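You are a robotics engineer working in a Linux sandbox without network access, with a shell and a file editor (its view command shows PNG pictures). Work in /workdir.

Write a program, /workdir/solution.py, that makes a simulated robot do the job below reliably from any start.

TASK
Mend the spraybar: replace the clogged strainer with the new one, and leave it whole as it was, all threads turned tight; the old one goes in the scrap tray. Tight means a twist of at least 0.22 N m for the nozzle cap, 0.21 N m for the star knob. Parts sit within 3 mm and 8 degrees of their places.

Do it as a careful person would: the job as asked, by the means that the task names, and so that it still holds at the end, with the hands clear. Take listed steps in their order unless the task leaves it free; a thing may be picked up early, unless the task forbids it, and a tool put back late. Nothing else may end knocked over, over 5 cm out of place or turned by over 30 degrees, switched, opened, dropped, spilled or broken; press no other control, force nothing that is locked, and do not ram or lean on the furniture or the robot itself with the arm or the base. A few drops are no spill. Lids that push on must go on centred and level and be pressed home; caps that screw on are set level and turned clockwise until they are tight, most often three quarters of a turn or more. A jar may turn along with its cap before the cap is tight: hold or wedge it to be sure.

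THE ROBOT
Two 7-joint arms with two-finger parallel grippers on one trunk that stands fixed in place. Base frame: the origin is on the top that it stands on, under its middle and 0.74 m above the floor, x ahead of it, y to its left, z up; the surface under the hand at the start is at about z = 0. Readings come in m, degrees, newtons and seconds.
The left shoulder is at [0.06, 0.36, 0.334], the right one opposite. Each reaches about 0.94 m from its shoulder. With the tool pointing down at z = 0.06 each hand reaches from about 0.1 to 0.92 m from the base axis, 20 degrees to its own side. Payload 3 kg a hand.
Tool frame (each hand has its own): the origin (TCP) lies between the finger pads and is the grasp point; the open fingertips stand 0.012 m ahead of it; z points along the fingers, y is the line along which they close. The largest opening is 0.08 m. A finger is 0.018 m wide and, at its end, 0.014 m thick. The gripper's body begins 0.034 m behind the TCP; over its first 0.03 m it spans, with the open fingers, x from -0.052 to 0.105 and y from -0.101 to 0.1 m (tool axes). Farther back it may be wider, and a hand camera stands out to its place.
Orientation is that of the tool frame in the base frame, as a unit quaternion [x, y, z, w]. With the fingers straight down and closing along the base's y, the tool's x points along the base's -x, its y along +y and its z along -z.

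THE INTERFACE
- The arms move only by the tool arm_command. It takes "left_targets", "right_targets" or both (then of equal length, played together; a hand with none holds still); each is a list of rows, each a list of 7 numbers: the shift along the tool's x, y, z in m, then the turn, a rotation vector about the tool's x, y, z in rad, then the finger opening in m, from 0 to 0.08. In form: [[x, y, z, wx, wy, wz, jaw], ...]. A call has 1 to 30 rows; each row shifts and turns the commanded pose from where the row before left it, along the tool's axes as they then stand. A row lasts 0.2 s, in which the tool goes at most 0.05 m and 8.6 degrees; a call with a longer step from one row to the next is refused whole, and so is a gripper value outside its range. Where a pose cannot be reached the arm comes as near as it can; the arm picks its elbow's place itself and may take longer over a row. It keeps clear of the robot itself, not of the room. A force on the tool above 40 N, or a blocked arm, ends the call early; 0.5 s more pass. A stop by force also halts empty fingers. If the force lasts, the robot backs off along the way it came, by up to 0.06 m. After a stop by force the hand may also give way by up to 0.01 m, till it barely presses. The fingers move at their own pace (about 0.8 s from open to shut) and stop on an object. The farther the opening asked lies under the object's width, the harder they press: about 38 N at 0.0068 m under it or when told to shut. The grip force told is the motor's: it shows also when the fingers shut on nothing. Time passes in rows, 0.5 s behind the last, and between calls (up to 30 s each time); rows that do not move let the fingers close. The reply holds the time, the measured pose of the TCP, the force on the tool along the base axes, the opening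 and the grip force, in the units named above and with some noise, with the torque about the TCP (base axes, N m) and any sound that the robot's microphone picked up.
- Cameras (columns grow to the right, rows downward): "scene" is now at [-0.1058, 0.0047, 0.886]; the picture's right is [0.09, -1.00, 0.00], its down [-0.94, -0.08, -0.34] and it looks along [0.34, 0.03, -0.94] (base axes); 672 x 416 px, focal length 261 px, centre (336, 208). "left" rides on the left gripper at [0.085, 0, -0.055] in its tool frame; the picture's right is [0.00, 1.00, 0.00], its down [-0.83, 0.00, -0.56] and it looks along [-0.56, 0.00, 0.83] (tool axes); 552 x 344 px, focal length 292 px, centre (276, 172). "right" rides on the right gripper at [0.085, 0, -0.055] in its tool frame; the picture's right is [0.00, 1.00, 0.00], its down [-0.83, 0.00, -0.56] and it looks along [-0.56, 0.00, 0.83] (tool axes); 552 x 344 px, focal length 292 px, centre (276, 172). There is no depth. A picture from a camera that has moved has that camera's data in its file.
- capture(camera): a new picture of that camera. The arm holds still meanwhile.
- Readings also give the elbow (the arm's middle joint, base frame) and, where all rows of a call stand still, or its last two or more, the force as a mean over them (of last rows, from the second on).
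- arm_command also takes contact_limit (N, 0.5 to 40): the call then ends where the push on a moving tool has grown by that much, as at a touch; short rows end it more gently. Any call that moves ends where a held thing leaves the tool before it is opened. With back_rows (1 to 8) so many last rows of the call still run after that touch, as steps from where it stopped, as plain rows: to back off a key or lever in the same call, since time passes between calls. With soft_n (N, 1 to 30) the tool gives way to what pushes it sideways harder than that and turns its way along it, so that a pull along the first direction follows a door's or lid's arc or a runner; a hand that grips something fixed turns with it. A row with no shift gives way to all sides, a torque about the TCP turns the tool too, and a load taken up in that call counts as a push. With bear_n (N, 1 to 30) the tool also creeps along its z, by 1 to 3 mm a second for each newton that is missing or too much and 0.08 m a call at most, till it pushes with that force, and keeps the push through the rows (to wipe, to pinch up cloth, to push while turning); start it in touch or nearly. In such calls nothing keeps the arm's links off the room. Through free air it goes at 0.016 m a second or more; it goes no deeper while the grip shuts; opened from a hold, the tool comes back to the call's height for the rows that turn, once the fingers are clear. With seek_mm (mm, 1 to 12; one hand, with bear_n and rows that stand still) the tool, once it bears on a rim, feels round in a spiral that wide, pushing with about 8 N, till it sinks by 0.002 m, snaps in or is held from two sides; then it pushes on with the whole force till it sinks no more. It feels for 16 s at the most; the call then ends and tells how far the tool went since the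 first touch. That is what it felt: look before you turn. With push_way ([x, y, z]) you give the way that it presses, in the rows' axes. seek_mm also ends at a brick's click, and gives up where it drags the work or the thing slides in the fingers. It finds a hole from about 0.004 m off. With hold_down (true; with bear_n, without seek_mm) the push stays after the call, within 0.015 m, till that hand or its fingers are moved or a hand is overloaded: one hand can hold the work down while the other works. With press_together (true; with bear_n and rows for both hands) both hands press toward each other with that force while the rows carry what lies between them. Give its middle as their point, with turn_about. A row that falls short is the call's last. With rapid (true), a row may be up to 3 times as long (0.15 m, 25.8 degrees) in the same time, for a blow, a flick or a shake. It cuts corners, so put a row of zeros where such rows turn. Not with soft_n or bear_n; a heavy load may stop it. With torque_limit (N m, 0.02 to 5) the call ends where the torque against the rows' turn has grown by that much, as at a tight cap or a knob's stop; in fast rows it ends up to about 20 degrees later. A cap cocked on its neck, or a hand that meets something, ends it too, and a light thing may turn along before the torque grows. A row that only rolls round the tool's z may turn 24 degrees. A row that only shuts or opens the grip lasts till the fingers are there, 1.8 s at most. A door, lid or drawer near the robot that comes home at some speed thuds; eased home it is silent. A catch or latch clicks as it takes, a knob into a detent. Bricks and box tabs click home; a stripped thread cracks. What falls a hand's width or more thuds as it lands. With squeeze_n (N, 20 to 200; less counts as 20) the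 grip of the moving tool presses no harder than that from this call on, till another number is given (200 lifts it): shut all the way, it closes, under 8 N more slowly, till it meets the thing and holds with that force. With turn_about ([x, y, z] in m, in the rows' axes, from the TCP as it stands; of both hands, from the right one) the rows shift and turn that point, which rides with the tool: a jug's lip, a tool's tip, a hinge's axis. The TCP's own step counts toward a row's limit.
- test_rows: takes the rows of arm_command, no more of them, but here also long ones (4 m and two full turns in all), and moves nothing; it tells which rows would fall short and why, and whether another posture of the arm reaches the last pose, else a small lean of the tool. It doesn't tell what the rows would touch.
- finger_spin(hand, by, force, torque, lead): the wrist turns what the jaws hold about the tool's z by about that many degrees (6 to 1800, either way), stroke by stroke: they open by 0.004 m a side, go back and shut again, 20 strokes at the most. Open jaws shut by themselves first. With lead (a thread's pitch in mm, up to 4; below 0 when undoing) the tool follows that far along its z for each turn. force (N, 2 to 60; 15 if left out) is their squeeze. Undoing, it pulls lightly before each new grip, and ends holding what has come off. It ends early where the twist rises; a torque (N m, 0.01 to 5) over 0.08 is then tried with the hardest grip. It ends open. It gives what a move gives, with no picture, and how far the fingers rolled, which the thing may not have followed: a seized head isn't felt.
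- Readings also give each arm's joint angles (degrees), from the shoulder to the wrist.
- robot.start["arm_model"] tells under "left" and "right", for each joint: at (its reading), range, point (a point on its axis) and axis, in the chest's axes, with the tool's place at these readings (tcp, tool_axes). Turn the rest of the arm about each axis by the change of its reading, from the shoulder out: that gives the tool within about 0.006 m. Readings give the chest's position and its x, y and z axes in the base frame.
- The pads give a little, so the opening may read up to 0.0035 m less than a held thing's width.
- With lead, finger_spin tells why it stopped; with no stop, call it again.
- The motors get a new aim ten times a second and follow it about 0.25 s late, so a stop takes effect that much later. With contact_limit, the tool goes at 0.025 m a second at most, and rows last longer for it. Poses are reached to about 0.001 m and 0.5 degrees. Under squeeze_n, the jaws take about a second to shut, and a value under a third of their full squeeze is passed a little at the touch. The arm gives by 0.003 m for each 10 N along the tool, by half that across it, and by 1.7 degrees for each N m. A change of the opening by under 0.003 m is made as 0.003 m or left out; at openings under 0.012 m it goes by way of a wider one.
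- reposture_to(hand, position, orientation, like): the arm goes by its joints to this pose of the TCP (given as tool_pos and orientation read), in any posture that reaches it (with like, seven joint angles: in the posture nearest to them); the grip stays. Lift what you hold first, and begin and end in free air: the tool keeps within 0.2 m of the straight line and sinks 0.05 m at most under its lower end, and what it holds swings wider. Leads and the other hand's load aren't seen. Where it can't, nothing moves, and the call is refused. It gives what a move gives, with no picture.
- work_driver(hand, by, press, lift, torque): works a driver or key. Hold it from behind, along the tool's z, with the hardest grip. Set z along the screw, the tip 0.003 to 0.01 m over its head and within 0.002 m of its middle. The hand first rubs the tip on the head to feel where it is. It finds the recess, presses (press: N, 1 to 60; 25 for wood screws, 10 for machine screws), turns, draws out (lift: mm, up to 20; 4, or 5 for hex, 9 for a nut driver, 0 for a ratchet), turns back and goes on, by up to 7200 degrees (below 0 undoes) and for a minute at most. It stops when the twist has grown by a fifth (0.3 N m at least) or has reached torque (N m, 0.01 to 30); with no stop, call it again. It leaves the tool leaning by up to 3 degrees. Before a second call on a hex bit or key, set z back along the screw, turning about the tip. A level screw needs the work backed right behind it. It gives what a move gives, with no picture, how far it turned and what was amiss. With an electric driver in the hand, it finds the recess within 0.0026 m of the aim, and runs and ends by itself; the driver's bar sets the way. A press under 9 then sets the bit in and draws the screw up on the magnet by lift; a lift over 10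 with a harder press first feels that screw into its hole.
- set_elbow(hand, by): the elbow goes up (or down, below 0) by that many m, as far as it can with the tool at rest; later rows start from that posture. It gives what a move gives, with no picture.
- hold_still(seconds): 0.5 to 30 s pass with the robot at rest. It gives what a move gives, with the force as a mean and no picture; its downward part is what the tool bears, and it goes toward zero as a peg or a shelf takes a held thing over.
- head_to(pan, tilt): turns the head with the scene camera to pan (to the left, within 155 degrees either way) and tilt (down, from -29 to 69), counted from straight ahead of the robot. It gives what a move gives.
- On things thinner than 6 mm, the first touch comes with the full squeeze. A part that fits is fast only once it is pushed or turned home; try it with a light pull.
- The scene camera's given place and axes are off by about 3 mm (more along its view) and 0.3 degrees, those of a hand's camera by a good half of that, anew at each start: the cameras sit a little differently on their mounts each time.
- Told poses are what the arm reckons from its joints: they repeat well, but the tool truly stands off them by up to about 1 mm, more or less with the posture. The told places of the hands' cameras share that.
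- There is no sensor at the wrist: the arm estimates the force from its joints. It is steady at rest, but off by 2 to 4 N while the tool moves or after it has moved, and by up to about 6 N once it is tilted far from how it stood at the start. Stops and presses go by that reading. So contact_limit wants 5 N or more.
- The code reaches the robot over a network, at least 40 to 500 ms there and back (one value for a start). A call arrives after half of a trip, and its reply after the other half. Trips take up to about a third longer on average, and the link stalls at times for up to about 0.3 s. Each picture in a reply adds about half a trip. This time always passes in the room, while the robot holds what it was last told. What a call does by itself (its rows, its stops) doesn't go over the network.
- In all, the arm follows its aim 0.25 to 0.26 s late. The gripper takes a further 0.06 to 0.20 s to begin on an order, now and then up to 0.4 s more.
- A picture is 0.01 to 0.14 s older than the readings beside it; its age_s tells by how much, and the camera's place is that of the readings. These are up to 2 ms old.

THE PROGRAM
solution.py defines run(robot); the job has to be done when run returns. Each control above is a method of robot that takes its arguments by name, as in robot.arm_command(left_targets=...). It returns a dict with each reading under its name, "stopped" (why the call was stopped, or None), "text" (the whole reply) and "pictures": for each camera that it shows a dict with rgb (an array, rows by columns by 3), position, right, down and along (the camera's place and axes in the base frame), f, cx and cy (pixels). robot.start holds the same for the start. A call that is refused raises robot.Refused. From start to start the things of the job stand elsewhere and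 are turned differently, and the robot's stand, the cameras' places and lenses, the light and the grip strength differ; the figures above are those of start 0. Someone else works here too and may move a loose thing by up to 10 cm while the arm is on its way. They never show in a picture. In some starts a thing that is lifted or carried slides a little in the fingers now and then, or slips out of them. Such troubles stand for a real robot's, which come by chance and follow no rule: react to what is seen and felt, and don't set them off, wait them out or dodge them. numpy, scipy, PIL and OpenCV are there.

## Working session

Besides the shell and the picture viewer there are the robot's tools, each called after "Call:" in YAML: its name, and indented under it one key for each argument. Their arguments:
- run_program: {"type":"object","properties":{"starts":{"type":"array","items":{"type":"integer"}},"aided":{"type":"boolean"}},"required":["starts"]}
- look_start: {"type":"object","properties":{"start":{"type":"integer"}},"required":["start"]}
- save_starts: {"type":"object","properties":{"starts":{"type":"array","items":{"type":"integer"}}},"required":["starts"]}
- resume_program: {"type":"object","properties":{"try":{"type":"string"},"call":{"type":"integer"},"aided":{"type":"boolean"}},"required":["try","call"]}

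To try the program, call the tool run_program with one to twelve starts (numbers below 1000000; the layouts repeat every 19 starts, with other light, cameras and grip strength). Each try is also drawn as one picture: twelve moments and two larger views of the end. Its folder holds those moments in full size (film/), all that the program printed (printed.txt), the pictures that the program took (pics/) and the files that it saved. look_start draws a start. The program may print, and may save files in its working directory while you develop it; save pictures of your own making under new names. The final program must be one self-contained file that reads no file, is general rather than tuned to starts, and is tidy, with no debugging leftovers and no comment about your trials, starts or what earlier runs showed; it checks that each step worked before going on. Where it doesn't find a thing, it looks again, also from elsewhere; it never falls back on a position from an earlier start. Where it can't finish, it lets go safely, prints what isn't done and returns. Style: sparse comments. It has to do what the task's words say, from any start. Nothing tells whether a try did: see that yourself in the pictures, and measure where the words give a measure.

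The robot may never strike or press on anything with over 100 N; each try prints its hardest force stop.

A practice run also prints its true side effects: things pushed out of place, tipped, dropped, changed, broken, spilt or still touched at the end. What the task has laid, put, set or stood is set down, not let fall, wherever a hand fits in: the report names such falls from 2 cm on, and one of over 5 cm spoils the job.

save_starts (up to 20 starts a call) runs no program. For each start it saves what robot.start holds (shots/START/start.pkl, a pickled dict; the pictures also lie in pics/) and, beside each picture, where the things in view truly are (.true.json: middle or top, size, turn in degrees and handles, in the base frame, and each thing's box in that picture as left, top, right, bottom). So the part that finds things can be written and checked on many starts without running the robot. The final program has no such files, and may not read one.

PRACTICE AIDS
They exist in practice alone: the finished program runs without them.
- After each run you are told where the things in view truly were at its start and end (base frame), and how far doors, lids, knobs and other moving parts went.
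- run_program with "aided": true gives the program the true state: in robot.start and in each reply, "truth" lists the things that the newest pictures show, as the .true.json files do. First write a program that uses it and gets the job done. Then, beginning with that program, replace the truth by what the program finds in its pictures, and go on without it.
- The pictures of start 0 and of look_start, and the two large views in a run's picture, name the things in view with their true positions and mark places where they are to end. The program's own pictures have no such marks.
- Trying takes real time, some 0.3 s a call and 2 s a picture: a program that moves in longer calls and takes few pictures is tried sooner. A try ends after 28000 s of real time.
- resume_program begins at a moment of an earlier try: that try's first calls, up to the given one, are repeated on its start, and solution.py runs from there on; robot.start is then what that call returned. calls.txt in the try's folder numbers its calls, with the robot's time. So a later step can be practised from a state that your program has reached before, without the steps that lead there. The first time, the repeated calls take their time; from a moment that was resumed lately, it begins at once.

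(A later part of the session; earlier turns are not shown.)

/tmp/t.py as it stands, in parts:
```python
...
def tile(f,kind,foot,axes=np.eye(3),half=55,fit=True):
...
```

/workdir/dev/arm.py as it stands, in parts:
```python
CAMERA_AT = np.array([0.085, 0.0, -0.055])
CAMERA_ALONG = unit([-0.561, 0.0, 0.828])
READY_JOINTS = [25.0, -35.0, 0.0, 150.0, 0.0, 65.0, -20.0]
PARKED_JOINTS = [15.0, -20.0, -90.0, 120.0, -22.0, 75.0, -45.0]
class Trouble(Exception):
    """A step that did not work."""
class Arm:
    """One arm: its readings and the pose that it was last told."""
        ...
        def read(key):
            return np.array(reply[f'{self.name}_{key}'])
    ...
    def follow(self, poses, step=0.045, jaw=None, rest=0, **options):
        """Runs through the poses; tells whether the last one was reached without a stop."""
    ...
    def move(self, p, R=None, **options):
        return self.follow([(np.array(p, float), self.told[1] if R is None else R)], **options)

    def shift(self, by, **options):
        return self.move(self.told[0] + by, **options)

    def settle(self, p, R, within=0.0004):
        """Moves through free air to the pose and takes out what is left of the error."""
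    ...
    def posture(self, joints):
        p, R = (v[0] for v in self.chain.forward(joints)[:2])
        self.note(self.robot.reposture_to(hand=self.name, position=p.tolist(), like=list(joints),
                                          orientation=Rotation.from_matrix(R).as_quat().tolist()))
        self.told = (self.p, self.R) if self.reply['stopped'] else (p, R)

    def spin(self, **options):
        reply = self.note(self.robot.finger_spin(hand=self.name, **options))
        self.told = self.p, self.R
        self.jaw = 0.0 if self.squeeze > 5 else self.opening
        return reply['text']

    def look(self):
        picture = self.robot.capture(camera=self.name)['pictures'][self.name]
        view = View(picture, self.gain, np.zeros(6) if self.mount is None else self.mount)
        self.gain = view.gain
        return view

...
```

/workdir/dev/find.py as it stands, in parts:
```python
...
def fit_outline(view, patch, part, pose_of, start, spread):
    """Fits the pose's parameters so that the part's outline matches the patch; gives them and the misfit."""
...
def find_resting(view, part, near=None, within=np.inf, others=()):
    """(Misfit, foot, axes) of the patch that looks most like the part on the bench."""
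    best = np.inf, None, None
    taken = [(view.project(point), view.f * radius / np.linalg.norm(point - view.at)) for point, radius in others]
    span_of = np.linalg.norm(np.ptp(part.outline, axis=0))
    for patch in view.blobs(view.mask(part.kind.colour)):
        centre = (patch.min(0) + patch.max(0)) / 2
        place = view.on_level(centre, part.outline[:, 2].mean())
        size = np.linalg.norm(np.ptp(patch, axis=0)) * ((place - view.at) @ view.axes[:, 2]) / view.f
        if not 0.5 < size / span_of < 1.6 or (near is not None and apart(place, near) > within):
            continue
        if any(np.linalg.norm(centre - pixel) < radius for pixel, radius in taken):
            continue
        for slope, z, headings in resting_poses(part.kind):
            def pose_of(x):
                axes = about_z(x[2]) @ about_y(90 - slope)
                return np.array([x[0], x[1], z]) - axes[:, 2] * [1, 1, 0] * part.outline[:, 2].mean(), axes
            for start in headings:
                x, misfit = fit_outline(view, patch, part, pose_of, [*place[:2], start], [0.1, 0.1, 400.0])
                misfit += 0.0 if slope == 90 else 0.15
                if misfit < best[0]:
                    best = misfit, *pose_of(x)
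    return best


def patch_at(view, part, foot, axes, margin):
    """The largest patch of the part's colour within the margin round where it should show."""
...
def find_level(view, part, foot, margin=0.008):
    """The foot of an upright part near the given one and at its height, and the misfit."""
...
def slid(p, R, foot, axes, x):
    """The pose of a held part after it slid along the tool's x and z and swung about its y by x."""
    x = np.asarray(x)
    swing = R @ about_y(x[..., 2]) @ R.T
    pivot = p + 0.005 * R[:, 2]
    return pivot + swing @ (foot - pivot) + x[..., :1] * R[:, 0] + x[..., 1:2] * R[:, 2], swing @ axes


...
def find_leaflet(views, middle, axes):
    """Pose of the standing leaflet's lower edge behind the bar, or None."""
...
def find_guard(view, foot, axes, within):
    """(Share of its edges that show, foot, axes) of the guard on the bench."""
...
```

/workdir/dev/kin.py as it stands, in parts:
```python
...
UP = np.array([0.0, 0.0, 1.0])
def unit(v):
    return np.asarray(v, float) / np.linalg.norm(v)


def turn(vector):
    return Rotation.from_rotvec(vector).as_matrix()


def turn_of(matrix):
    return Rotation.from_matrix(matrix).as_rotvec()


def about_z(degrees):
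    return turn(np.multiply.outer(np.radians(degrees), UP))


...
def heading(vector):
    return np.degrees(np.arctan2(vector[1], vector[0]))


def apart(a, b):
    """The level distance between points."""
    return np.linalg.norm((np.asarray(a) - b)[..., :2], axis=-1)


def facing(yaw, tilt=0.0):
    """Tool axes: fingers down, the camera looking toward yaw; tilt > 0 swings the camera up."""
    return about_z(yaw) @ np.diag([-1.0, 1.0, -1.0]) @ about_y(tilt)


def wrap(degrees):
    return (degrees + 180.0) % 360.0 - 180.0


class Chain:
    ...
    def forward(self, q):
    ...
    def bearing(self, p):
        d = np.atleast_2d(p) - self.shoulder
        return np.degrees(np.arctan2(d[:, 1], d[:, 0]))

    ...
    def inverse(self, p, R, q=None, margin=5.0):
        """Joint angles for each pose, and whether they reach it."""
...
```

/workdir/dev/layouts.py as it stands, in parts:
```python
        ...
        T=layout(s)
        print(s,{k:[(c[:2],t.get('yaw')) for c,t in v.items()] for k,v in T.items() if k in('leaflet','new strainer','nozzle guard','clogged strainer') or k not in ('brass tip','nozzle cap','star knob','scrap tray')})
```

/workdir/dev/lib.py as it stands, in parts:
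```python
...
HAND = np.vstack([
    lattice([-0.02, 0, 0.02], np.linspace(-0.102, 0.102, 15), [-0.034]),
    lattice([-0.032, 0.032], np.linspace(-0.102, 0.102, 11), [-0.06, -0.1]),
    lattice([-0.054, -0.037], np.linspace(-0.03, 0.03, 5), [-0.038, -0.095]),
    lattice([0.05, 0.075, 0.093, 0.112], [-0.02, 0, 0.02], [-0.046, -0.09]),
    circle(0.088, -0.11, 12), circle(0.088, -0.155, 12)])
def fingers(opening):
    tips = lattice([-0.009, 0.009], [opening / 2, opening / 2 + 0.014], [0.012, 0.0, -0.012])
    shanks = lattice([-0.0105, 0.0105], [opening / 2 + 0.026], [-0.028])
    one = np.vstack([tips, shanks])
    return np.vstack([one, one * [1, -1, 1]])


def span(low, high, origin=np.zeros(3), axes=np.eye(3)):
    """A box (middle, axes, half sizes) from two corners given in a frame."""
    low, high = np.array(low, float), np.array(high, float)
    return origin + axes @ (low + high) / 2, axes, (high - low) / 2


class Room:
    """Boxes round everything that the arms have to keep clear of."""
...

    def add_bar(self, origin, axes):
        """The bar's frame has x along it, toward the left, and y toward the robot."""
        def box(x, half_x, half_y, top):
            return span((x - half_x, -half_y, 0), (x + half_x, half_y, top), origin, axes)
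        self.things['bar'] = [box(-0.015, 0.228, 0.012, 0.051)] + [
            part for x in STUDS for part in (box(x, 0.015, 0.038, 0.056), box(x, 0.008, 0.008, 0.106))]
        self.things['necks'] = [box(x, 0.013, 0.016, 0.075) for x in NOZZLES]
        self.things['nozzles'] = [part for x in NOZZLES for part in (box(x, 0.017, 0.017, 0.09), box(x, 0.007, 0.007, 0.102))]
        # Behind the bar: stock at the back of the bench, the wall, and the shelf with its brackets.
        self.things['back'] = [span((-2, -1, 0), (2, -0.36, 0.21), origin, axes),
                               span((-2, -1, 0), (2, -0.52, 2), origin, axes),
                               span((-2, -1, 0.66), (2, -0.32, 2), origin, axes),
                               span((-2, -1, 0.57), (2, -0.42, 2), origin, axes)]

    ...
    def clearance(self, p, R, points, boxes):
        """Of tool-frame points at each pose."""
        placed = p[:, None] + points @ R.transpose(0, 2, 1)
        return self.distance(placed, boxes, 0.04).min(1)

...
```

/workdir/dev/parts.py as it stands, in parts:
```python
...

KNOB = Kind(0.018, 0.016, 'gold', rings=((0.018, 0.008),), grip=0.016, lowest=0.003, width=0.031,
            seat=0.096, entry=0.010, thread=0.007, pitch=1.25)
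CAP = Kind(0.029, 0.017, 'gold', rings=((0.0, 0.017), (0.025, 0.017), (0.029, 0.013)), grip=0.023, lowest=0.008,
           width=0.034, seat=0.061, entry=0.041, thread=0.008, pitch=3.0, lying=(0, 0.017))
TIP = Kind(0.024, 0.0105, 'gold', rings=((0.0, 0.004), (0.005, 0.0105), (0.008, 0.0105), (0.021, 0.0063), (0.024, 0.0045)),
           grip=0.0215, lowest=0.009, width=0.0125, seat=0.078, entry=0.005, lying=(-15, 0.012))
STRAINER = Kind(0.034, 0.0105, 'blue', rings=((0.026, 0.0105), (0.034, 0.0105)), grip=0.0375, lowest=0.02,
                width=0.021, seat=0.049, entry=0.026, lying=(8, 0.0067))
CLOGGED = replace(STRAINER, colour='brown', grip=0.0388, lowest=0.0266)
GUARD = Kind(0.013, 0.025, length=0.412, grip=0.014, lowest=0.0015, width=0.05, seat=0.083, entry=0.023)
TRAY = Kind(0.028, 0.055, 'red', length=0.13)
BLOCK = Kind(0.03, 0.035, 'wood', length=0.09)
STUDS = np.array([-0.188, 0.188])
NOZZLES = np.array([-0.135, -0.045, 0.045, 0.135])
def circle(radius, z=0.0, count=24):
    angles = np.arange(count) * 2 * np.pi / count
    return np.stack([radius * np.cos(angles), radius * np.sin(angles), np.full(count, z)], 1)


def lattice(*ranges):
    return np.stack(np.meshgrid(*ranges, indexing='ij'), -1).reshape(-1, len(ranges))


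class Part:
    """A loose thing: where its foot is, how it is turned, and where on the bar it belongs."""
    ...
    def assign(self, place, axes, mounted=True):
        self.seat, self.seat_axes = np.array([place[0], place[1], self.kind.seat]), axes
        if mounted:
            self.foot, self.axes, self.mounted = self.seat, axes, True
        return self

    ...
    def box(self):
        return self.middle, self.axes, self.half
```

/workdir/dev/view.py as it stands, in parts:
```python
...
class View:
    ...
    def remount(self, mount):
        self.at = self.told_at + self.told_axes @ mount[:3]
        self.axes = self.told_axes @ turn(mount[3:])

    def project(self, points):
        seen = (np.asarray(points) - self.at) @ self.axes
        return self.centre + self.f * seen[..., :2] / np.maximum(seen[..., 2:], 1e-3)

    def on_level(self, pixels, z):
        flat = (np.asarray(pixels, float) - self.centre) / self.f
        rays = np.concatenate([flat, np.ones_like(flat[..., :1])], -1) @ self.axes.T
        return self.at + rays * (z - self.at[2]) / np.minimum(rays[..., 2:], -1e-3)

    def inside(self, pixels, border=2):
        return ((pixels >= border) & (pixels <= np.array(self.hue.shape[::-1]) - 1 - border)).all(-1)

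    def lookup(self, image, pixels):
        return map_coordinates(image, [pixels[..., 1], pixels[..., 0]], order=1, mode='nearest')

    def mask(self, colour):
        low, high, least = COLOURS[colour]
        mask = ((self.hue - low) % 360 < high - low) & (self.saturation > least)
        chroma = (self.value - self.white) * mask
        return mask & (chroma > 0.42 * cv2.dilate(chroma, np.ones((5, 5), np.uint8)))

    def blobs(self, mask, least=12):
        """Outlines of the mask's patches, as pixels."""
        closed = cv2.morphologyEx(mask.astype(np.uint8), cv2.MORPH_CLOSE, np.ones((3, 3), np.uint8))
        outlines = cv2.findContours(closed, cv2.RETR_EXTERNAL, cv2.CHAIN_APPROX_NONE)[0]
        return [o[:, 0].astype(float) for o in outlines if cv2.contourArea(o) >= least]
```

View /tmp/m.png

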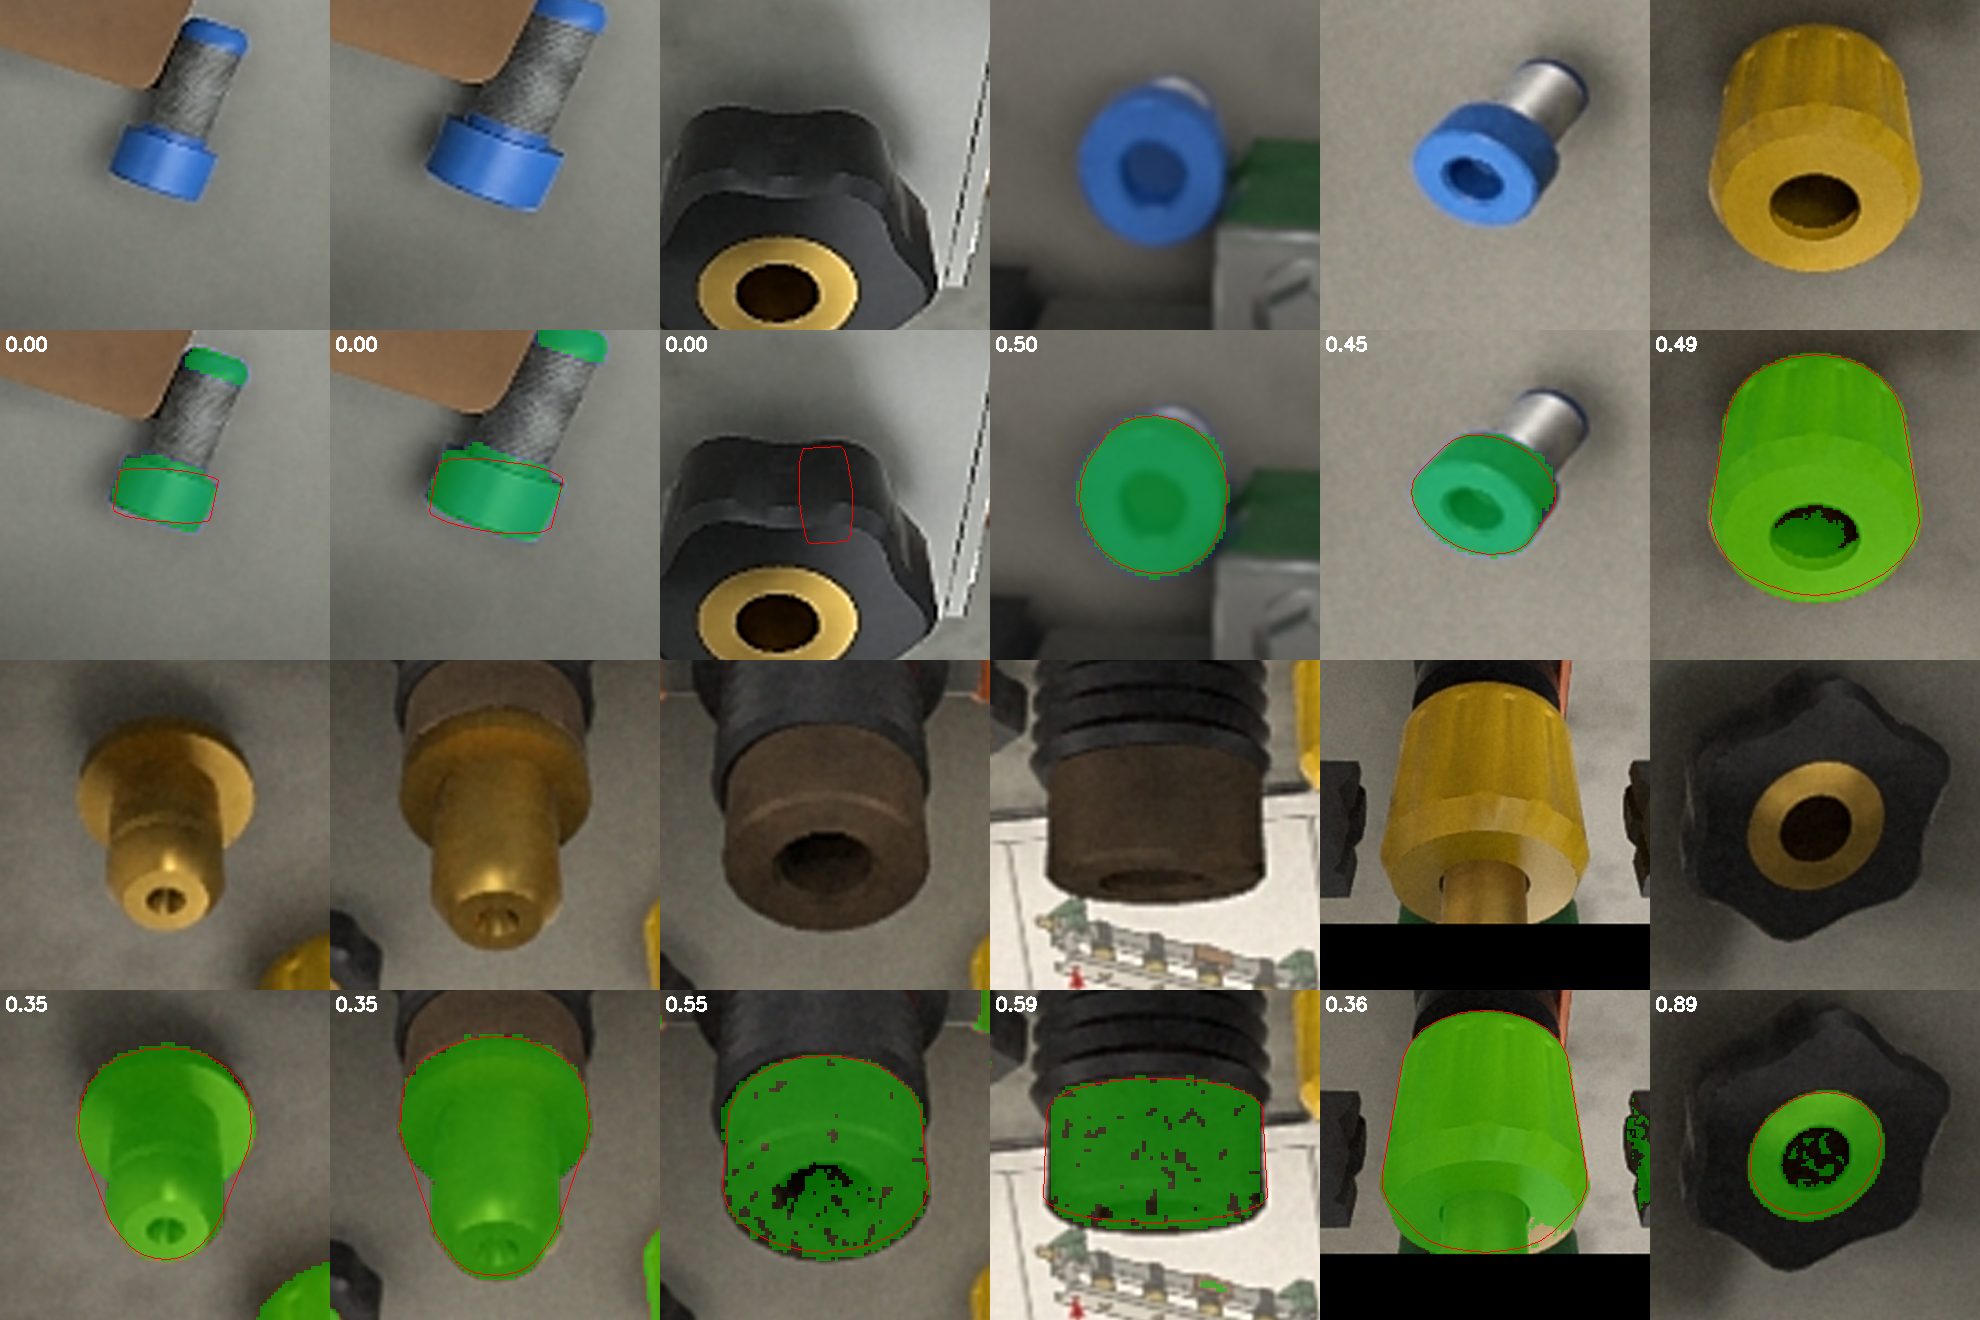

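```bash
cd /workdir && python - <<'E'
s=open('dev/parts.py').read()
s=s.replace("rings=((0.026, 0.0105), (0.034, 0.0105)), grip=0.0375","rings=((0.0235, 0.0065), (0.0255, 0.0105), (0.034, 0.0105)), grip=0.0375")
s=s.replace("CLOGGED = replace(STRAINER, colour='brown',","CLOGGED = replace(STRAINER, colour='brown', rings=STRAINER.rings[1:],")
s=s.replace("rings=((0.018, 0.008),)","rings=((0.018, 0.0083),)")
open('dev/parts.py','w').write(s)
s=open('dev/find.py').read()
s=s.replace("    for patch in view.blobs(view.mask(part.kind.colour)):\n        centre","    mask = view.mask(part.kind.colour)\n    for patch in view.blobs(mask):\n        centre")
s=s.replace('''                misfit += 0.0 if slope == 90 else 0.15
''','''                if slope != 90:
                    foot, axes = pose_of(x)
                    end = view.lookup(mask, view.project(foot + axes @ circle(0.003, 0.0015, 6).T).T if False else view.project(foot + circle(0.003, 0.0015, 6) @ axes.T))
                    misfit += 0.15 if end.any() else 0.6
''').replace("view.project(foot + axes @ circle(0.003, 0.0015, 6).T).T if False else ","")
s=s.replace("end = view.lookup(mask, ","end = view.lookup(mask.view(np.uint8), ")
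open('dev/find.py','w').write(s)
E
cat > dev/job.py <<'E'


YAWS = np.arange(0.0, 360.0, 15.0)
BENCH = lattice(np.arange(0.06, 0.66, 0.01), np.arange(-0.72, 0.73, 0.01), [0.0])
SURVEY = {'right': (((0.47, -0.38), 10), ((0.30, -0.03), 25)), 'left': (((0.45, 0.45), 12), ((0.29, 0.22), 27))}
HOVER = 0.035
TWIST = 0.4


class Lost(Trouble):
    """The part is not in the hand, or not where it was thought to be."""


def looking_at(point, distance, R):
    """Where the TCP is when the hand's camera has the point in the middle of its picture."""
    return point - R @ (CAMERA_AT + distance * CAMERA_ALONG)


def tightness(clearance, least):
    return np.where(clearance < least, np.inf, 3 * np.maximum(0, 1 - clearance / 0.022) ** 2)


class Job:
    def __init__(self, robot):
        self.arms = [Arm(robot, 'right'), Arm(robot, 'left')]
        self.room = Room({arm.name: arm.chain.shoulder for arm in self.arms})
        self.arm = self.held = self.hold = None
        self.knobs = [Part('right knob', KNOB), Part('left knob', KNOB)]
        self.guard, self.cap, self.tip = Part('guard', GUARD), Part('cap', CAP), Part('tip', TIP)
        self.old, self.new = Part('clogged strainer', CLOGGED), Part('new strainer', STRAINER)
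        self.tray, self.block = Part('tray', TRAY), Part('block', BLOCK)
        self.room.parts = [*self.knobs, self.guard, self.cap, self.tip, self.old, self.new, self.tray, self.block]

    # Moving about

    def use(self, arm):
        if arm is not self.arm:
            if self.arm:
                self.home()
                self.arm.posture(PARKED_JOINTS)
            self.arm = arm
            arm.posture(READY_JOINTS)

    def home(self):
        self.go(*(v[0] for v in self.arm.chain.forward(READY_JOINTS)[:2]))
        self.arm.posture(READY_JOINTS)

    def route(self, p, R):
        arm = self.arm
        points = [HAND, fingers(arm.opening if self.held else arm.jaw)]
        if self.held:
            points.append(self.hold[0] + self.held.skin @ self.hold[1].T)
        q = arm.chain.inverse(p, R)[0][0]
        boxes = self.room.boxes(arm.name, [self.held])
        return self.room.route(arm, p, R, q, np.vstack(points), boxes, 0.018 if self.held else 0.04)

    def go(self, p, R, jaw=None):
        arm = self.arm
        arm.jaw = arm.jaw if jaw is None else jaw
        for _ in range(2):
            poses = self.route(p, R)
            if poses is None:
                raise Trouble(f'no way to {p.round(2)}')
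            arrived = arm.follow(poses)
            self.feel_hold()
            if arrived:
                return
            arm.move(np.maximum(arm.p, [-1, -1, 0.2]))
            arm.posture(arm.chain.inverse(arm.p, arm.R)[0][0])
        raise Trouble(f'could not get to {p.round(2)}')

    def rate(self, arm, p, R, points, without=(), least=0.003):
        """A cost for each pose, infinite where the hand doesn't fit or reach."""
        cost = tightness(self.room.clearance(p, R, points, self.room.boxes(arm.name, without)), least)
        cost[p[:, 2] + (R[:, 2] @ HAND.T).min(1) < 0.006] = np.inf
        fits = np.isfinite(cost)
        if fits.any():
            cost[fits] += self.room.strain(arm, p[fits], R[fits])[1]
        return cost

    # Looking

    def survey(self):
        for arm in self.arms:
            hub, z = arm.chain.shoulder, np.clip(arm.p[2], 0.30, 0.35)
            out = unit((arm.p - hub) * [1, 1, 0])
            arm.follow([(np.r_[(arm.p - 0.03 * out)[:2], z], arm.R), (np.r_[(hub + 0.37 * out)[:2], 0.34], arm.R)], jaw=0.08)
        self.arms[1].posture(PARKED_JOINTS)
        views = []
        for arm in self.arms:
            if self.arm:
                self.arm.posture(PARKED_JOINTS)
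            self.arm = arm
            arm.posture(READY_JOINTS)
            for place, tilt in SURVEY[arm.name]:
                arm.move(looking_at(np.r_[place, 0], 0.54, facing(0, tilt)), facing(0, tilt))
                views.append(arm.look())
            arm.posture(READY_JOINTS)
        count, middle, yaw = max(map(find_bar, views), key=lambda found: found[0])
        if count < 3.3:
            raise Trouble('the spraybar was not found')
        self.set_bar(middle, about_z(yaw))
        leaflet = find_leaflet(views, middle, self.bar_axes)
        if leaflet:
            foot, axes = leaflet
            leaning = axes @ turn([np.arctan2(0.134, 0.265), 0, 0])
            self.room.things['leaflet'] = [span((-0.215, -0.05, 0), (0.215, 0.004, 0.3), foot, leaning),
                                           span((-0.215, -0.2, 0), (0.215, -0.1, 0.19), foot, axes)]
        for part in (self.tray, self.block, self.new):
            self.spot(part, views)
        bare = np.zeros(len(BENCH), bool)
        for view in views:
            pixels = view.project(BENCH)
            bare |= view.inside(pixels) & (pixels[:, 1] < 245) & (view.lookup(view.saturation, pixels) < 0.15)
        self.bare = bare.reshape(60, -1)

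    def set_bar(self, middle, axes):
        self.bar, self.bar_axes = middle, axes
        self.room.add_bar(middle, axes)
        for part, x in zip((*self.knobs, self.guard), (*STUDS, 0.0)):
            part.assign(middle + x * axes[:, 0], axes, mounted=part.seat is None or part.mounted)

    def lookalikes(self, part):
        """Places and radii of other things of the part's colour."""
        others = [(other.foot + other.axes[:, 2] * other.outline[:, 2].mean(), 0.012) for other in self.room.parts
                  if other is not part and other.foot is not None and other.kind.colour == part.kind.colour]
        if part.kind.colour == 'gold':
            others += [(self.bar + self.bar_axes @ [x, 0, z], 0.012) for x in NOZZLES for z in (0.075, 0.098)]
            others.append((self.bar + self.bar_axes @ [-0.228, 0, 0.04], 0.015))
        return others

    def spot(self, part, views, within=np.inf):
        """Notes where the part rests, if one of the pictures shows it."""
        if part.kind is GUARD:
            match, foot, axes = max((find_guard(view, part.foot, part.axes, min(within, 0.2)) for view in views),
                                    key=lambda found: found[0])
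            found = match > 0.3
        else:
            misfit, foot, axes = min((find_resting(view, part, part.foot, within, self.lookalikes(part)) for view in views),
                                     key=lambda found: found[0])
            found = misfit < 1.2 and self.on_bench(foot)
            if found and part.upright and axes[2, 2] > 0.95 and not part.kind.length:
                axes = part.axes
        if found:
            part.foot, part.axes = foot, axes
        return found

    def on_bench(self, point):
        boxes = self.room.things.get('leaflet', []) + self.room.things['back']
        return abs(point[1]) < 0.75 and self.room.distance(point + 0.01 * UP, boxes) > 0

    def view_of(self, point, distance, yaws=YAWS, tilts=(0, 15, 30)):
        """A picture of the point from the handiest direction, or None if there is none."""
        turns = lattice(yaws, tilts)
        R = facing(turns[:, 0], turns[:, 1])
        p = looking_at(point, distance, R)
        points = np.vstack([HAND, fingers(0.08)])
        camera = p + R @ CAMERA_AT
        sight = point + np.linspace(0.035 / distance, 1, 40)[:, None, None] * (camera - point)
        hidden = self.room.distance(sight, self.room.boxes(without=self.room.parts) + (
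            [self.guard.box()] if self.guard.mounted else [])).min(0) < 0.008
        cost = np.array([self.rate(arm, p, R, points, least=0.012) + 2.0 * hidden + 0.5 * (p[:, 2] > 0.3) + (
            np.linalg.norm(turn_of(R @ arm.R.T), axis=1) / 6 if arm is self.arm else 1.5) for arm in self.arms])
        cost[:, p[:, 2] > 0.36] = np.inf
        which, best = np.unravel_index(cost.argmin(), cost.shape)
        if not np.isfinite(cost.min()):
            return None
        self.use(self.arms[which])
        self.go(p[best], R[best], jaw=0.08)
        return self.arm.look()

    def search(self, part):
        """Looks for a part, from close by its last place first and then farther afield."""
        last = self.bar + 0.2 * self.bar_axes[:, 0] if part.foot is None else part.foot * [1, 1, 0]
        looks = [(last, 0.3, YAWS)] + [(last, 0.4, YAWS[k:k + 6]) for k in range(0, 24, 6)]
        looks += [(self.bar + self.bar_axes @ [x, y, 0], 0.45, YAWS) for y in (0.08, -0.12) for x in (0.3, 0.0, -0.3)]
        for point, distance, yaws in looks:
            view = self.view_of(point, distance, yaws)
            if view and self.spot(part, [view]):
                for thing in (self.tray, self.block):
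                    self.spot(thing, [view], 0.15)
                return
        raise Trouble(f'the {part.name} was not found')

    def calibrate(self, knob):
        """Finds how the hand's camera sits from pictures of a knob all round, and with that the knob's place."""
        arm, top = self.arm, knob.foot + KNOB.height * UP
        middle = arm.chain.bearing(top)[0] + arm.chain.side * (arm.chain.low[6] + arm.chain.high[6]) / 2
        views, pixels = [], []
        for offset, height in ((-100, 0.07), (-100, 0.024), (0, 0.024), (100, 0.024)):
            self.go(top + height * UP, facing(middle + offset), jaw=0.08)
            view = arm.look()
            foot, misfit = find_level(view, knob, top - KNOB.height * UP, 0.02)
            if misfit < 2.0:
                top = foot + KNOB.height * UP
                views.append(view)
                pixels.append(view.project(top))
        if len(views) < 3:
            raise Trouble(f'the {knob.name} was not seen')

        def misses(x):
            for view in views:
                view.remount(x[:6])
            seen = [view.project([x[6], x[7], top[2]]) - pixel for view, pixel in zip(views, pixels)]
            return np.r_[np.concatenate(seen) / 0.7, x[:3] / 0.002, x[3:6] / 0.003]
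        x = least_squares(misses, np.r_[np.zeros(6), top[:2]], x_scale=0.001, loss='soft_l1').x
        arm.mount = x[:6]
        return np.r_[x[6:], 0.0]

    # Taking hold

    def grips(self, part, crosswise=True):
        """Poses of the tool for gripping the part, the width between the jaws, and a cost for each."""
        kind, axis = part.kind, part.axes[:, 2]
        tilts = (0, -8, 8, -15, 15) if part.mounted else (0, -15, 15, -25, 25, 35, 45)
        contact, lowest, width = part.foot + (kind.grip - 0.008) * axis, part.foot[2] + kind.lowest, kind.width
        if kind is GUARD:
            turns = lattice(heading(part.axes[:, 0]) + np.array([0, 180]), [0])
        elif part.upright:
            turns = lattice(heading(part.axes[:, 0]) + YAWS, tilts)
        elif crosswise:
            turns, lowest = lattice(heading(axis) + np.array([0, 180]), np.arange(-25, 55, 5)), 0.0018
        else:
            turns = lattice(heading(axis) + np.array([90, 270]), tilts)
            contact, lowest, width = part.middle, 0.0018, kind.height + 0.002
        R = facing(turns[:, 0], turns[:, 1])
        lean = np.abs(np.sin(np.radians(turns[:, 1:])))
        p = contact - R[:, :, 2] * (0.008 - 0.005 * lean if part.upright else 0.003)
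        p[:, 2] = np.maximum(p[:, 2], lowest - 0.012 * R[:, 2, 2] + 0.009 * lean[:, 0])
        cost = 1.6 * lean[:, 0]
        if not crosswise:
            p, R, cost = (np.concatenate(v) for v in zip(*[
                (p + shift * np.cross(axis, UP), R, cost + 100 * abs(shift)) for shift in (0, -0.004, 0.004)]))
        return p, R, width, cost

    def placings(self, arm, part, hold, feet, axes):
        """Poses of the tool that bring a part so held to the given ones, and their costs."""
        R = axes @ hold[1].T
        p = feet - R @ hold[0]
        without = [part, 'nozzles'] if part.kind is GUARD else [part]
        return p, R, self.rate(arm, p, R, HAND, without)

    def goals(self, part, goal):
        if goal == 'tray':
            feet = self.tray.foot + lattice([-0.03, 0, 0.03], [-0.02, 0, 0.02], [0.004]) @ self.tray.axes.T
            rest = (part.axes, 0.0 if part.upright else part.foot[2])
            return (np.repeat(feet + rest[1] * UP, 12, 0), np.tile(about_z(YAWS[::2]) @ rest[0], (len(feet), 1, 1)))
        yaws = np.array([0.0, 180.0]) if part.kind in (GUARD, TIP) else YAWS
        return np.tile(part.seat, (len(yaws), 1)), about_z(yaws) @ part.seat_axes

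    def choose_grip(self, part, goal, crosswise=True):
        """The best arm, pose and width for a grip from which the same hand can reach the goal."""
        p, R, width, base = self.grips(part, crosswise)
        points = HAND if part.mounted else np.vstack([HAND, fingers(width + 0.012)])
        without = [part, 'nozzles'] if part.kind is GUARD else [part]
        best, onward = (np.inf, None), {}
        for arm in self.arms:
            cost = base + self.rate(arm, p, R, points, without, 0.002) + (arm is not self.arm) * 0.6
            for k in np.argsort(cost):
                if cost[k] >= best[0]:
                    break
                hold = R[k].T @ (part.foot - p[k]), R[k].T @ part.axes
                key = arm, tuple(hold[1][:, [2, 0 if part.kind in (GUARD, TIP) else 2]].round(2).flat)
                if key not in onward:
                    onward[key] = self.placings(arm, part, hold, *self.goals(part, goal))[2].min() if goal else 0.0
                if cost[k] + onward[key] < best[0]:
                    best = cost[k] + onward[key], (arm, p[k], R[k], width)
        return best[1]

    def take(self, part, goal):
        """Grips a part and lifts it clear; tells whether this grip will do for the goal."""
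        for _ in range(6):
            if part.foot is None:
                self.search(part)
            direct = self.choose_grip(part, goal)
            grip = direct or self.choose_grip(part, None) or (not part.upright and self.choose_grip(part, None, False))
            if not grip:
                raise Trouble(f'no hand fits at the {part.name}')
            arm, p, R, width = grip
            self.use(arm)
            self.go(p + HOVER * UP, R, jaw=min(0.08, width + 0.03))
            foot, axes = part.foot, part.axes
            if not part.mounted:
                view = arm.look()
                if not self.spot(part, [view], 0.012 if part.kind is GUARD else 0.15):
                    self.search(part)
                    continue
                change = part.axes @ axes.T
                if apart(part.foot, foot) > 0.008 or np.linalg.norm(turn_of(change)) > 0.2:
                    continue
                change = about_z(heading(change[:, 0]))
                p, R = part.foot + change @ (p - foot), change @ R
            arm.move(p + HOVER / 2 * UP, R, jaw=width + 0.012)
            if arm.move(p, step=0.004, contact_limit=12):
                arm.settle(p, R)
                arm.move(p, jaw=0.0, squeeze_n=40 if part.kind is GUARD else 25)
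                if -0.005 < arm.opening - width < (0.01 if part.kind is TIP else 0.004):
                    self.grasped(part, part.foot, part.axes)
                    return bool(direct)
                arm.move(p, jaw=width + 0.012)
            arm.move(p + HOVER * UP, step=0.01)
        raise Trouble(f'could not grip the {part.name}')

    def grasped(self, part, foot, axes):
        arm = self.arm
        self.held, self.hold = part, (arm.R.T @ (foot - arm.p), arm.R.T @ axes)
        self.hold[0][1] -= (self.hold[0] + self.hold[1][:, 2] * part.half[2])[1]
        rise = part.kind.seat + part.kind.entry - foot[2] if part.mounted else 0.006
        self.look_at_hold(first=True)
        arm.shift((rise + 0.008) * UP, step=0.008)
        part.mounted = False
        self.feel_hold()

    def held_pose(self):
        return self.arm.p + self.arm.R @ self.hold[0], self.arm.R @ self.hold[1]

    def feel_hold(self):
        part = self.held
        if part:
            if self.arm.opening < 0.5 * part.kind.width:
                self.held = None
                part.foot = self.arm.p * [1, 1, 0]
                raise Lost(f'the {part.name} slipped out')

    def look_at_hold(self, first=False):
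        """Notes how the held part has slid in the fingers; tells whether it has."""
        arm, part = self.arm, self.held
        view = arm.look()
        foot, axes = self.held_pose()
        if part.kind is GUARD:
            return False
        patch = patch_at(view, part, foot, axes, 0.008)
        if patch is None:
            return False
        x, misfit = fit_outline(view, patch, part, lambda x: slid(arm.p, arm.R, foot, axes, x), [0.0] * 3, [0.002, 0.002, 3.0])
        self.slide = x, misfit
        return False

    # Setting down

    def let_go(self):
        arm, part = self.arm, self.held
        self.held = None
        arm.told = arm.p, arm.R
        arm.move(arm.p, jaw=min(0.08, arm.opening + 0.013))

    def free_places(self, part, shared):
        """Resting poses for the held part on bare bench, well apart from the rest; the nearest first."""
        upright = part.upright or self.hold[1][1, 2] ** 2 < 0.5
        foot, axes = self.held_pose()
        rest = about_z(heading(axes[:, 0])) if upright else part.axes
        places = BENCH.reshape(60, -1, 3)[::2, ::2].reshape(-1, 3) + (0.0 if upright else part.foot[2]) * UP
        for arm in self.arms if shared else [self.arm]:
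            places = places[np.abs(apart(places, arm.chain.shoulder) - 0.555) < 0.2]
        turns = wrap(YAWS[::2])
        feet, axes = np.repeat(places, len(turns), 0), np.tile(about_z(turns) @ rest, (len(places), 1, 1))
        points = feet[:, None] + part.skin[::2] * [1, 1, 0] @ axes.transpose(0, 2, 1)
        cells = np.rint((points - BENCH[0])[..., :2] / 0.01).astype(int).clip(0, np.array(self.bare.shape) - 1)
        room = self.room.distance(points, self.room.boxes(without=[part])).min(1)
        loose = [other.box() for other in self.room.parts if other is not part and other.foot is not None and not other.mounted]
        good = self.bare[cells[..., 0], cells[..., 1]].all(1) & (room > 0.02) & (self.room.distance(points, loose).min(1) > 0.04)
        if not self.new.mounted and self.new.foot is not None and part is not self.new:
            good &= apart(points, self.new.foot).min(1) > 0.1
        cost = 6 * apart(feet, part.seat) + 12 * np.maximum(0, 0.06 - room)
        cost += np.abs(np.tile(turns, len(places))) / (60 if part.kind is GUARD else 600)
        order = np.argsort(np.where(good, cost, np.inf))[:min(good.sum(), 2500)]
        return feet[order], axes[order], cost[order]

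    def park(self, part, shared=False):
        feet, axes, cost = self.free_places(part, shared)
        p, R, strain = self.placings(self.arm, part, self.hold, feet, axes)
        cost, options = cost + strain, []
        while np.isfinite(cost).any() and len(options) < 8:
            k = cost.argmin()
            poses = self.route(p[k] + 0.015 * UP, R[k])
            if poses:
                options.append((cost[k] + 8 * max(at[2] for at, _ in poses), k))
            cost[apart(feet, feet[k]) < 0.07] = np.inf
        if not options:
            raise Trouble(f'no room for the {part.name}')
        k = min(options)[1]
        self.set_down(part, p[k], R[k], feet[k], axes[k])

    def set_down(self, part, p, R, foot, axes):
        self.go(p + 0.012 * UP, R)
        self.look_at_hold()
        self.arm.move(p - 0.001 * UP, step=0.002, contact_limit=8)
        self.feel_hold()
        part.foot, part.axes = foot, axes
        self.let_go()
        self.arm.shift(HOVER * UP, step=0.012)
        self.spot(part, [self.arm.look()], 0.012 if part.kind is GUARD else 0.1)

    def seat(self, part):
        """Lowers the held part into its place on the bar, feeling for the way in if it catches."""
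        arm, kind = self.arm, part.kind
        p, R, cost = self.placings(arm, part, self.hold, *self.goals(part, 'seat'))
        across = np.abs(R[:, :, 0] @ self.bar_axes[:, 0])
        k = (cost + 0.3 * across + np.linalg.norm(turn_of(R @ arm.R.T), axis=1) / 20).argmin()
        p, R = p[k] + kind.thread * UP, R[k]
        above = p + (kind.entry - kind.thread + 0.007) * UP
        self.go(above, R)
        self.look_at_hold()
        arm.settle(above, R)
        arm.move(p - 0.002 * UP, step=0.0025, contact_limit=8)
        self.feel_hold()
        allowed = 0.012 if kind is STRAINER else 0.0025
        if arm.p[2] > p[2] + allowed:
            arm.follow([arm.told], rest=2, bear_n=8, seek_mm=4, push_way=(arm.told[1].T @ -UP).tolist())
            arm.told = arm.p, arm.R
        if arm.p[2] > p[2] + allowed:
            raise Trouble(f'the {part.name} does not go in')
        part.foot, part.axes, part.mounted = part.seat, R @ self.hold[1], True

    def bring(self, part, goal):
        """Takes a part to its goal: 'seat', 'tray', or None for a free place on the bench."""
        for _ in range(6):
            try:
                if not self.held and not self.take(part, goal):
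                    self.park(part, shared=True)
                    continue
                if goal == 'seat':
                    self.seat(part)
                elif goal == 'tray':
                    feet, axes = self.goals(part, goal)
                    p, R, cost = self.placings(self.arm, part, self.hold, feet, axes)
                    k = (cost + 15 * apart(feet, self.tray.foot)).argmin()
                    self.set_down(part, p[k], R[k], feet[k], axes[k])
                else:
                    self.park(part)
                return
            except Lost as trouble:
                print(trouble)
                self.arm.shift(0.03 * UP, jaw=0.08)
                self.search(part)
        raise Trouble(f'could not bring the {part.name} to its place')

    # Threads

    def upright_over(self, part, height):
        """Brings the handiest arm, fingers down and open, to a height over the part's seat."""
        R = facing(heading(self.bar_axes[:, 0]) + YAWS)
        p = np.tile(part.seat + height * UP, (len(R), 1))
        along = np.abs(R[:, :, 0] @ self.bar_axes[:, 0])
        cost = np.array([self.rate(arm, p, R, HAND, [part]) + 0.3 * along + (arm is not self.arm) * 0.3 for arm in self.arms])
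        if not np.isfinite(cost.min()):
            raise Trouble(f'the {part.name} is out of reach')
        which, k = np.unravel_index(cost.argmin(), cost.shape)
        self.use(self.arms[which])
        self.go(p[k], R[k], jaw=0.08)

    def unscrew(self, part):
        kind = part.kind
        self.upright_over(part, kind.grip + (0.07 if kind is KNOB else 0.03))
        arm = self.arm
        if kind is KNOB:
            place = self.calibrate(part)
        else:
            place, misfit = find_level(arm.look(), part, part.seat)
            place = place if misfit < 2 else part.seat
        part.assign(place, part.axes)
        arm.move(arm.told[0], jaw=kind.width + 0.016)
        arm.settle(part.seat + kind.grip * UP, arm.told[1])
        for _ in range(5):
            if 'come off' in arm.spin(by=-1080, force=30, torque=1.0, lead=-kind.pitch):
                rise = arm.p[2] - part.seat[2] - kind.grip
                self.grasped(part, np.r_[arm.p[:2], part.seat[2] + rise + 0.003], part.axes)
                return
        raise Trouble(f'the {part.name} does not come off')

    def tighten(self, part):
        arm, kind = self.arm, part.kind
        self.held = None
        for _ in range(6):
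            if 'torque asked' in arm.spin(by=1080, force=25, torque=TWIST, lead=kind.pitch):
                break
        arm.shift(HOVER * UP, step=0.012)
        arm.look()

    # The job

    def find_clogged(self):
        for x in (0.0, 0.08, -0.08):
            view = self.view_of(self.bar + self.bar_axes @ [x, 0, 0.05], 0.3)
            if view:
                tag = (view.on_level(np.argwhere(view.mask('orange'))[:, ::-1], 0.048) - self.bar) @ self.bar_axes
                along = tag[(np.abs(tag[:, 1]) < 0.035), 0]
                votes = (np.abs(along[:, None] - NOZZLES) < 0.04).sum(0)
                if votes.max() > 40 and votes.max() > 0.7 * votes.sum():
                    self.spot(self.new, [view], 0.12)
                    return NOZZLES[votes.argmax()]
        raise Trouble('the tag on the clogged nozzle was not found')

    def strip(self):
        for knob in self.knobs:
            self.unscrew(knob)
            self.bring(knob, None)
        right, left = (knob.seat * [1, 1, 0] for knob in self.knobs)
        self.bar, self.bar_axes = (left + right) / 2, about_z(heading(left - right))
        self.room.add_bar(self.bar, self.bar_axes)
        self.guard.assign(self.bar, self.bar_axes)
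        self.bring(self.guard, None)
        x = self.find_clogged()
        self.room.add_bar(self.bar, self.bar_axes, opened=x)
        for part in (self.cap, self.tip, self.old):
            part.assign(self.bar + x * self.bar_axes[:, 0], self.bar_axes)
        self.unscrew(self.cap)
        for part in (self.tip, self.old, self.new):
            part.assign(self.cap.seat, self.bar_axes, mounted=part is not self.new)
        self.bring(self.cap, None)
        self.bring(self.tip, None)

    def fit(self, part):
        self.bring(part, 'seat')
        if part.kind.thread:
            self.tighten(part)
        else:
            self.let_go()
            self.arm.shift(HOVER * UP, step=0.012)
            self.arm.look()

    def mend(self):
        self.survey()
        self.strip()
        self.bring(self.old, 'tray')
        for part in (self.new, self.tip, self.cap, self.guard, *self.knobs[::-1]):
            self.fit(part)
        self.home()


def run(robot):
    job = Job(robot)
    try:
        job.mend()
    except (Trouble, robot.Refused) as trouble:
        print('Not done:', trouble)
E
python - <<'E'
s=open('/workdir/dev/room.py').read()
s=s.replace("def add_bar(self, origin, axes):","def add_bar(self, origin, axes, opened=None):")
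s=s.replace("[part for x in NOZZLES for part in (box(x, 0.017, 0.017, 0.09), box(x, 0.007, 0.007, 0.102))]","[part for x in NOZZLES if x != opened\n                                  for part in (box(x, 0.017, 0.017, 0.09), box(x, 0.007, 0.007, 0.102))]")
open('/workdir/dev/room.py','w').write(s)
E
cat > dev/log.py <<'E'


import pickle, sys, time, traceback
np.set_printoptions(precision=4, suppress=True, linewidth=250)
_S = dict(n=0, job=None, calls=0)
_TRUE = {'right knob': 'star knob', 'left knob': 'star knob', 'guard': 'nozzle guard', 'cap': 'nozzle cap', 'tip': 'brass tip',
         'clogged strainer': 'clogged strainer', 'new strainer': 'new strainer', 'tray': 'scrap tray', 'block': 'strainer block'}
def _log(*a):
    print('[%d %4.0f]' % (_S['calls'], max(arm.reply['t'] for arm in _S['job'].arms)), *a)
def _truth(part, middle):
    c = [t for t in _S.get('truth') or [] if t['name'] == _TRUE[part.name] and 'centre' in t]
    return min(c, key=lambda t: np.linalg.norm(t['centre'] - middle), default=None)
def _cmp(part, foot, axes, R=np.eye(3)):
    m = foot + axes[:, 2] * part.half[2]; t = _truth(part, m)
    return '' if t is None else 'true-belief %s tilt %s/%.0f yaw %s/%.0f' % ((R.T @ (t['centre'] - m) * 1e3).round(1), t['tilt'], np.degrees(np.arccos(min(1, axes[2, 2]))), t['yaw'], heading(-axes[:, 0]))
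class _Robot:
    def __init__(self, robot): self._r = robot; self.start = robot.start; self.Refused = robot.Refused
    def __getattr__(self, name):
        def call(**kw):
            r = getattr(self._r, name)(**kw); _S['calls'] += 1
            if name == 'capture':
                job = _S['job']; arm = job.arms[kw['camera'] == 'left']; _S['truth'] = r.get('truth')
                why = sys._getframe(2).f_code.co_name
                r['state'] = dict(p=arm.p, R=arm.R, opening=arm.opening, gain=arm.gain, mount=arm.mount, held=job.held and job.held.name, hold=job.hold,
                                  parts={q.name: (q.foot, q.axes, q.mounted, q.seat) for q in job.room.parts})
                pickle.dump(r, open('s%03d_%s.pkl' % (_S['calls'], why), 'wb'))
            else:
                odd = [l[:150] for l in r['text'].split('\n') if not l.startswith(('t:', 'left_', 'right_', 'chest', 'head pan', 'left joints', 'right joints', 'stops so far', 'hardest press', 'strokes'))]
                if odd: _log('   !', sys._getframe(2).f_code.co_name, sys._getframe(3).f_code.co_name, odd)
            return r
        return call
def _wrap(name, after):
    inner = getattr(Job, name)
    def outer(self, *a, **kw):
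        out = inner(self, *a, **kw); after(self, out, *a, **kw); return out
    outer.__name__ = name
    setattr(Job, name, outer)
def _pose(arm): return '%s %s yaw %.0f tilt %.0f q %s' % (arm.name[0], arm.p.round(3), heading([arm.R[1, 1], -arm.R[0, 1]]), np.degrees(np.arcsin(arm.R[2, 0])), arm.q.round().astype(int))
_wrap('spot', lambda s, out, part, views, within=0: _log('spot', part.name, out, *((part.foot.round(3), _cmp(part, part.foot, part.axes) if len(views) == 1 else '') if out else ())))
_wrap('look_at_hold', lambda s, out, **kw: s.held and _log('hold', s.held.name, _pose(s.arm), 'op %.4f' % s.arm.opening, _cmp(s.held, *s.held_pose(), s.arm.R), 'fit', *[(np.array(x[0]) * [1e3, 1e3, 1]).round(1).tolist() + [round(float(x[1]), 2)] for x in [getattr(s, 'slide', ([0, 0, 0], 0))]], out or ''))
_wrap('calibrate', lambda s, out, knob: _log('calibrated', (s.arm.mount[:3] * 1e3).round(1), out))
_wrap('seat', lambda s, out, part: _log('seated', part.name, 'foot z %.4f' % s.held_pose()[0][2], 'F', s.arm.force))
_wrap('fit', lambda s, out, part: _log('FITTED', part.name, _cmp(part, part.seat, part.axes)))
_run = run
def run(robot):
    init = Job.__init__
    def keep(self, r): _S['job'] = self; init(self, r)
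    Job.__init__ = keep
    t = time.process_time()
    try: _run(_Robot(robot))
    except Exception: traceback.print_exc(file=sys.stdout)
    print('cpu %.0f s\n' % (time.process_time() - t) + ' \n' * 700)
E
cat > dev/build.sh <<'E'
cd /workdir/dev && cat kin.py view.py arm.py parts.py find.py room.py job.py > lib.py && cp lib.py ../solution.py
[ "$1" = final ] || cat log.py >> ../solution.py
python -m pyflakes lib.py 2>/dev/null; python -c "import lib"
E
sh dev/build.sh
```

```text
(no output)
```

Call:
run_program:
  starts: [4]
  aided: true

```text
start 4: the program ran to its end; ended at 31 s after 16 calls; force stops 0; side effects: none; picture: runs/016_start4/film.png
truly, at the start (base frame, m): new strainer middle [0.21, 0.078, 0.017], turned 91.0 degrees; brass tip middle [0.31, 0.145, 0.09], turned -90.0 degrees; brass tip middle [0.31, 0.055, 0.09], turned -90.0 degrees; brass tip middle [0.31, -0.035, 0.09], turned -90.0 degrees; nozzle guard middle [0.31, 0.1, 0.089], turned -90.0 degrees; star knob middle [0.31, 0.288, 0.105], turned -90.0 degrees; star knob middle [0.31, -0.088, 0.105], turned -90.0 degrees; scrap tray top [0.31, -0.235, 0.004], turned -90.0 degrees; leaflet middle [0.635, 0.126, 0.133], turned -71.0 degrees; strainer block middle [0.3, 0.39, 0.015], turned -90.0 degrees; scrap tray middle [0.31, -0.235, 0.014], turned -90.0 degrees
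truly, at the end (base frame, m): brass tip middle [0.31, 0.235, 0.09], turned -90.0 degrees; new strainer middle [0.21, 0.078, 0.017], turned 91.0 degrees; brass tip middle [0.31, 0.145, 0.09], turned -90.0 degrees; brass tip middle [0.31, 0.055, 0.09], turned -90.0 degrees; brass tip middle [0.31, -0.035, 0.09], turned -90.0 degrees; nozzle guard middle [0.31, 0.1, 0.089], turned -90.0 degrees; nozzle cap middle [0.31, 0.235, 0.075], turned -90.0 degrees; nozzle cap middle [0.31, 0.145, 0.075], turned -90.0 degrees; star knob middle [0.31, 0.288, 0.105], turned -90.0 degrees; star knob middle [0.31, -0.088, 0.105], turned -90.0 degrees; scrap tray top [0.31, -0.235, 0.004], turned -90.0 degrees; leaflet middle [0.635, 0.126, 0.133], turned -71.0 degrees; strainer block middle [0.3, 0.39, 0.015], turned -90.0 degrees
[16   30] spot tray True [ 0.308 -0.239  0.   ] 
[16   30] spot block True [0.298 0.39  0.   ] 
[16   30] spot new strainer True [0.207 0.078 0.   ] 
Traceback (most recent call last):
  File "solution.py", line 1232, in run
    try: _run(_Robot(robot))
         ~~~~^^^^^^^^^^^^^^^
  File "solution.py", line 1180, in run
    job.mend()
    ~~~~~~~~^^
  File "solution.py", line 1169, in mend
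    self.survey()
    ~~~~~~~~~~~^^
  File "solution.py", line 761, in survey
    self.bare = bare.reshape(60, -1)
                ~~~~~~~~~~~~^^^^^^^^
ValueError: cannot reshape array of size 8845 into shape (60,newaxis)
cpu 1 s
```

```bash
cd /workdir; grep -v '^ *$' $(ls -d runs/*_start4 | tail -1)/printed.txt | cut -c1-230
```

```text
[16   30] spot tray True [ 0.308 -0.239  0.   ] 
[16   30] spot block True [0.298 0.39  0.   ] 
[16   30] spot new strainer True [0.207 0.078 0.   ] 
Traceback (most recent call last):
  File "solution.py", line 1232, in run
    try: _run(_Robot(robot))
         ~~~~^^^^^^^^^^^^^^^
  File "solution.py", line 1180, in run
    job.mend()
    ~~~~~~~~^^
  File "solution.py", line 1169, in mend
    self.survey()
    ~~~~~~~~~~~^^
  File "solution.py", line 761, in survey
    self.bare = bare.reshape(60, -1)
                ~~~~~~~~~~~~^^^^^^^^
ValueError: cannot reshape array of size 8845 into shape (60,newaxis)
cpu 1 s
```

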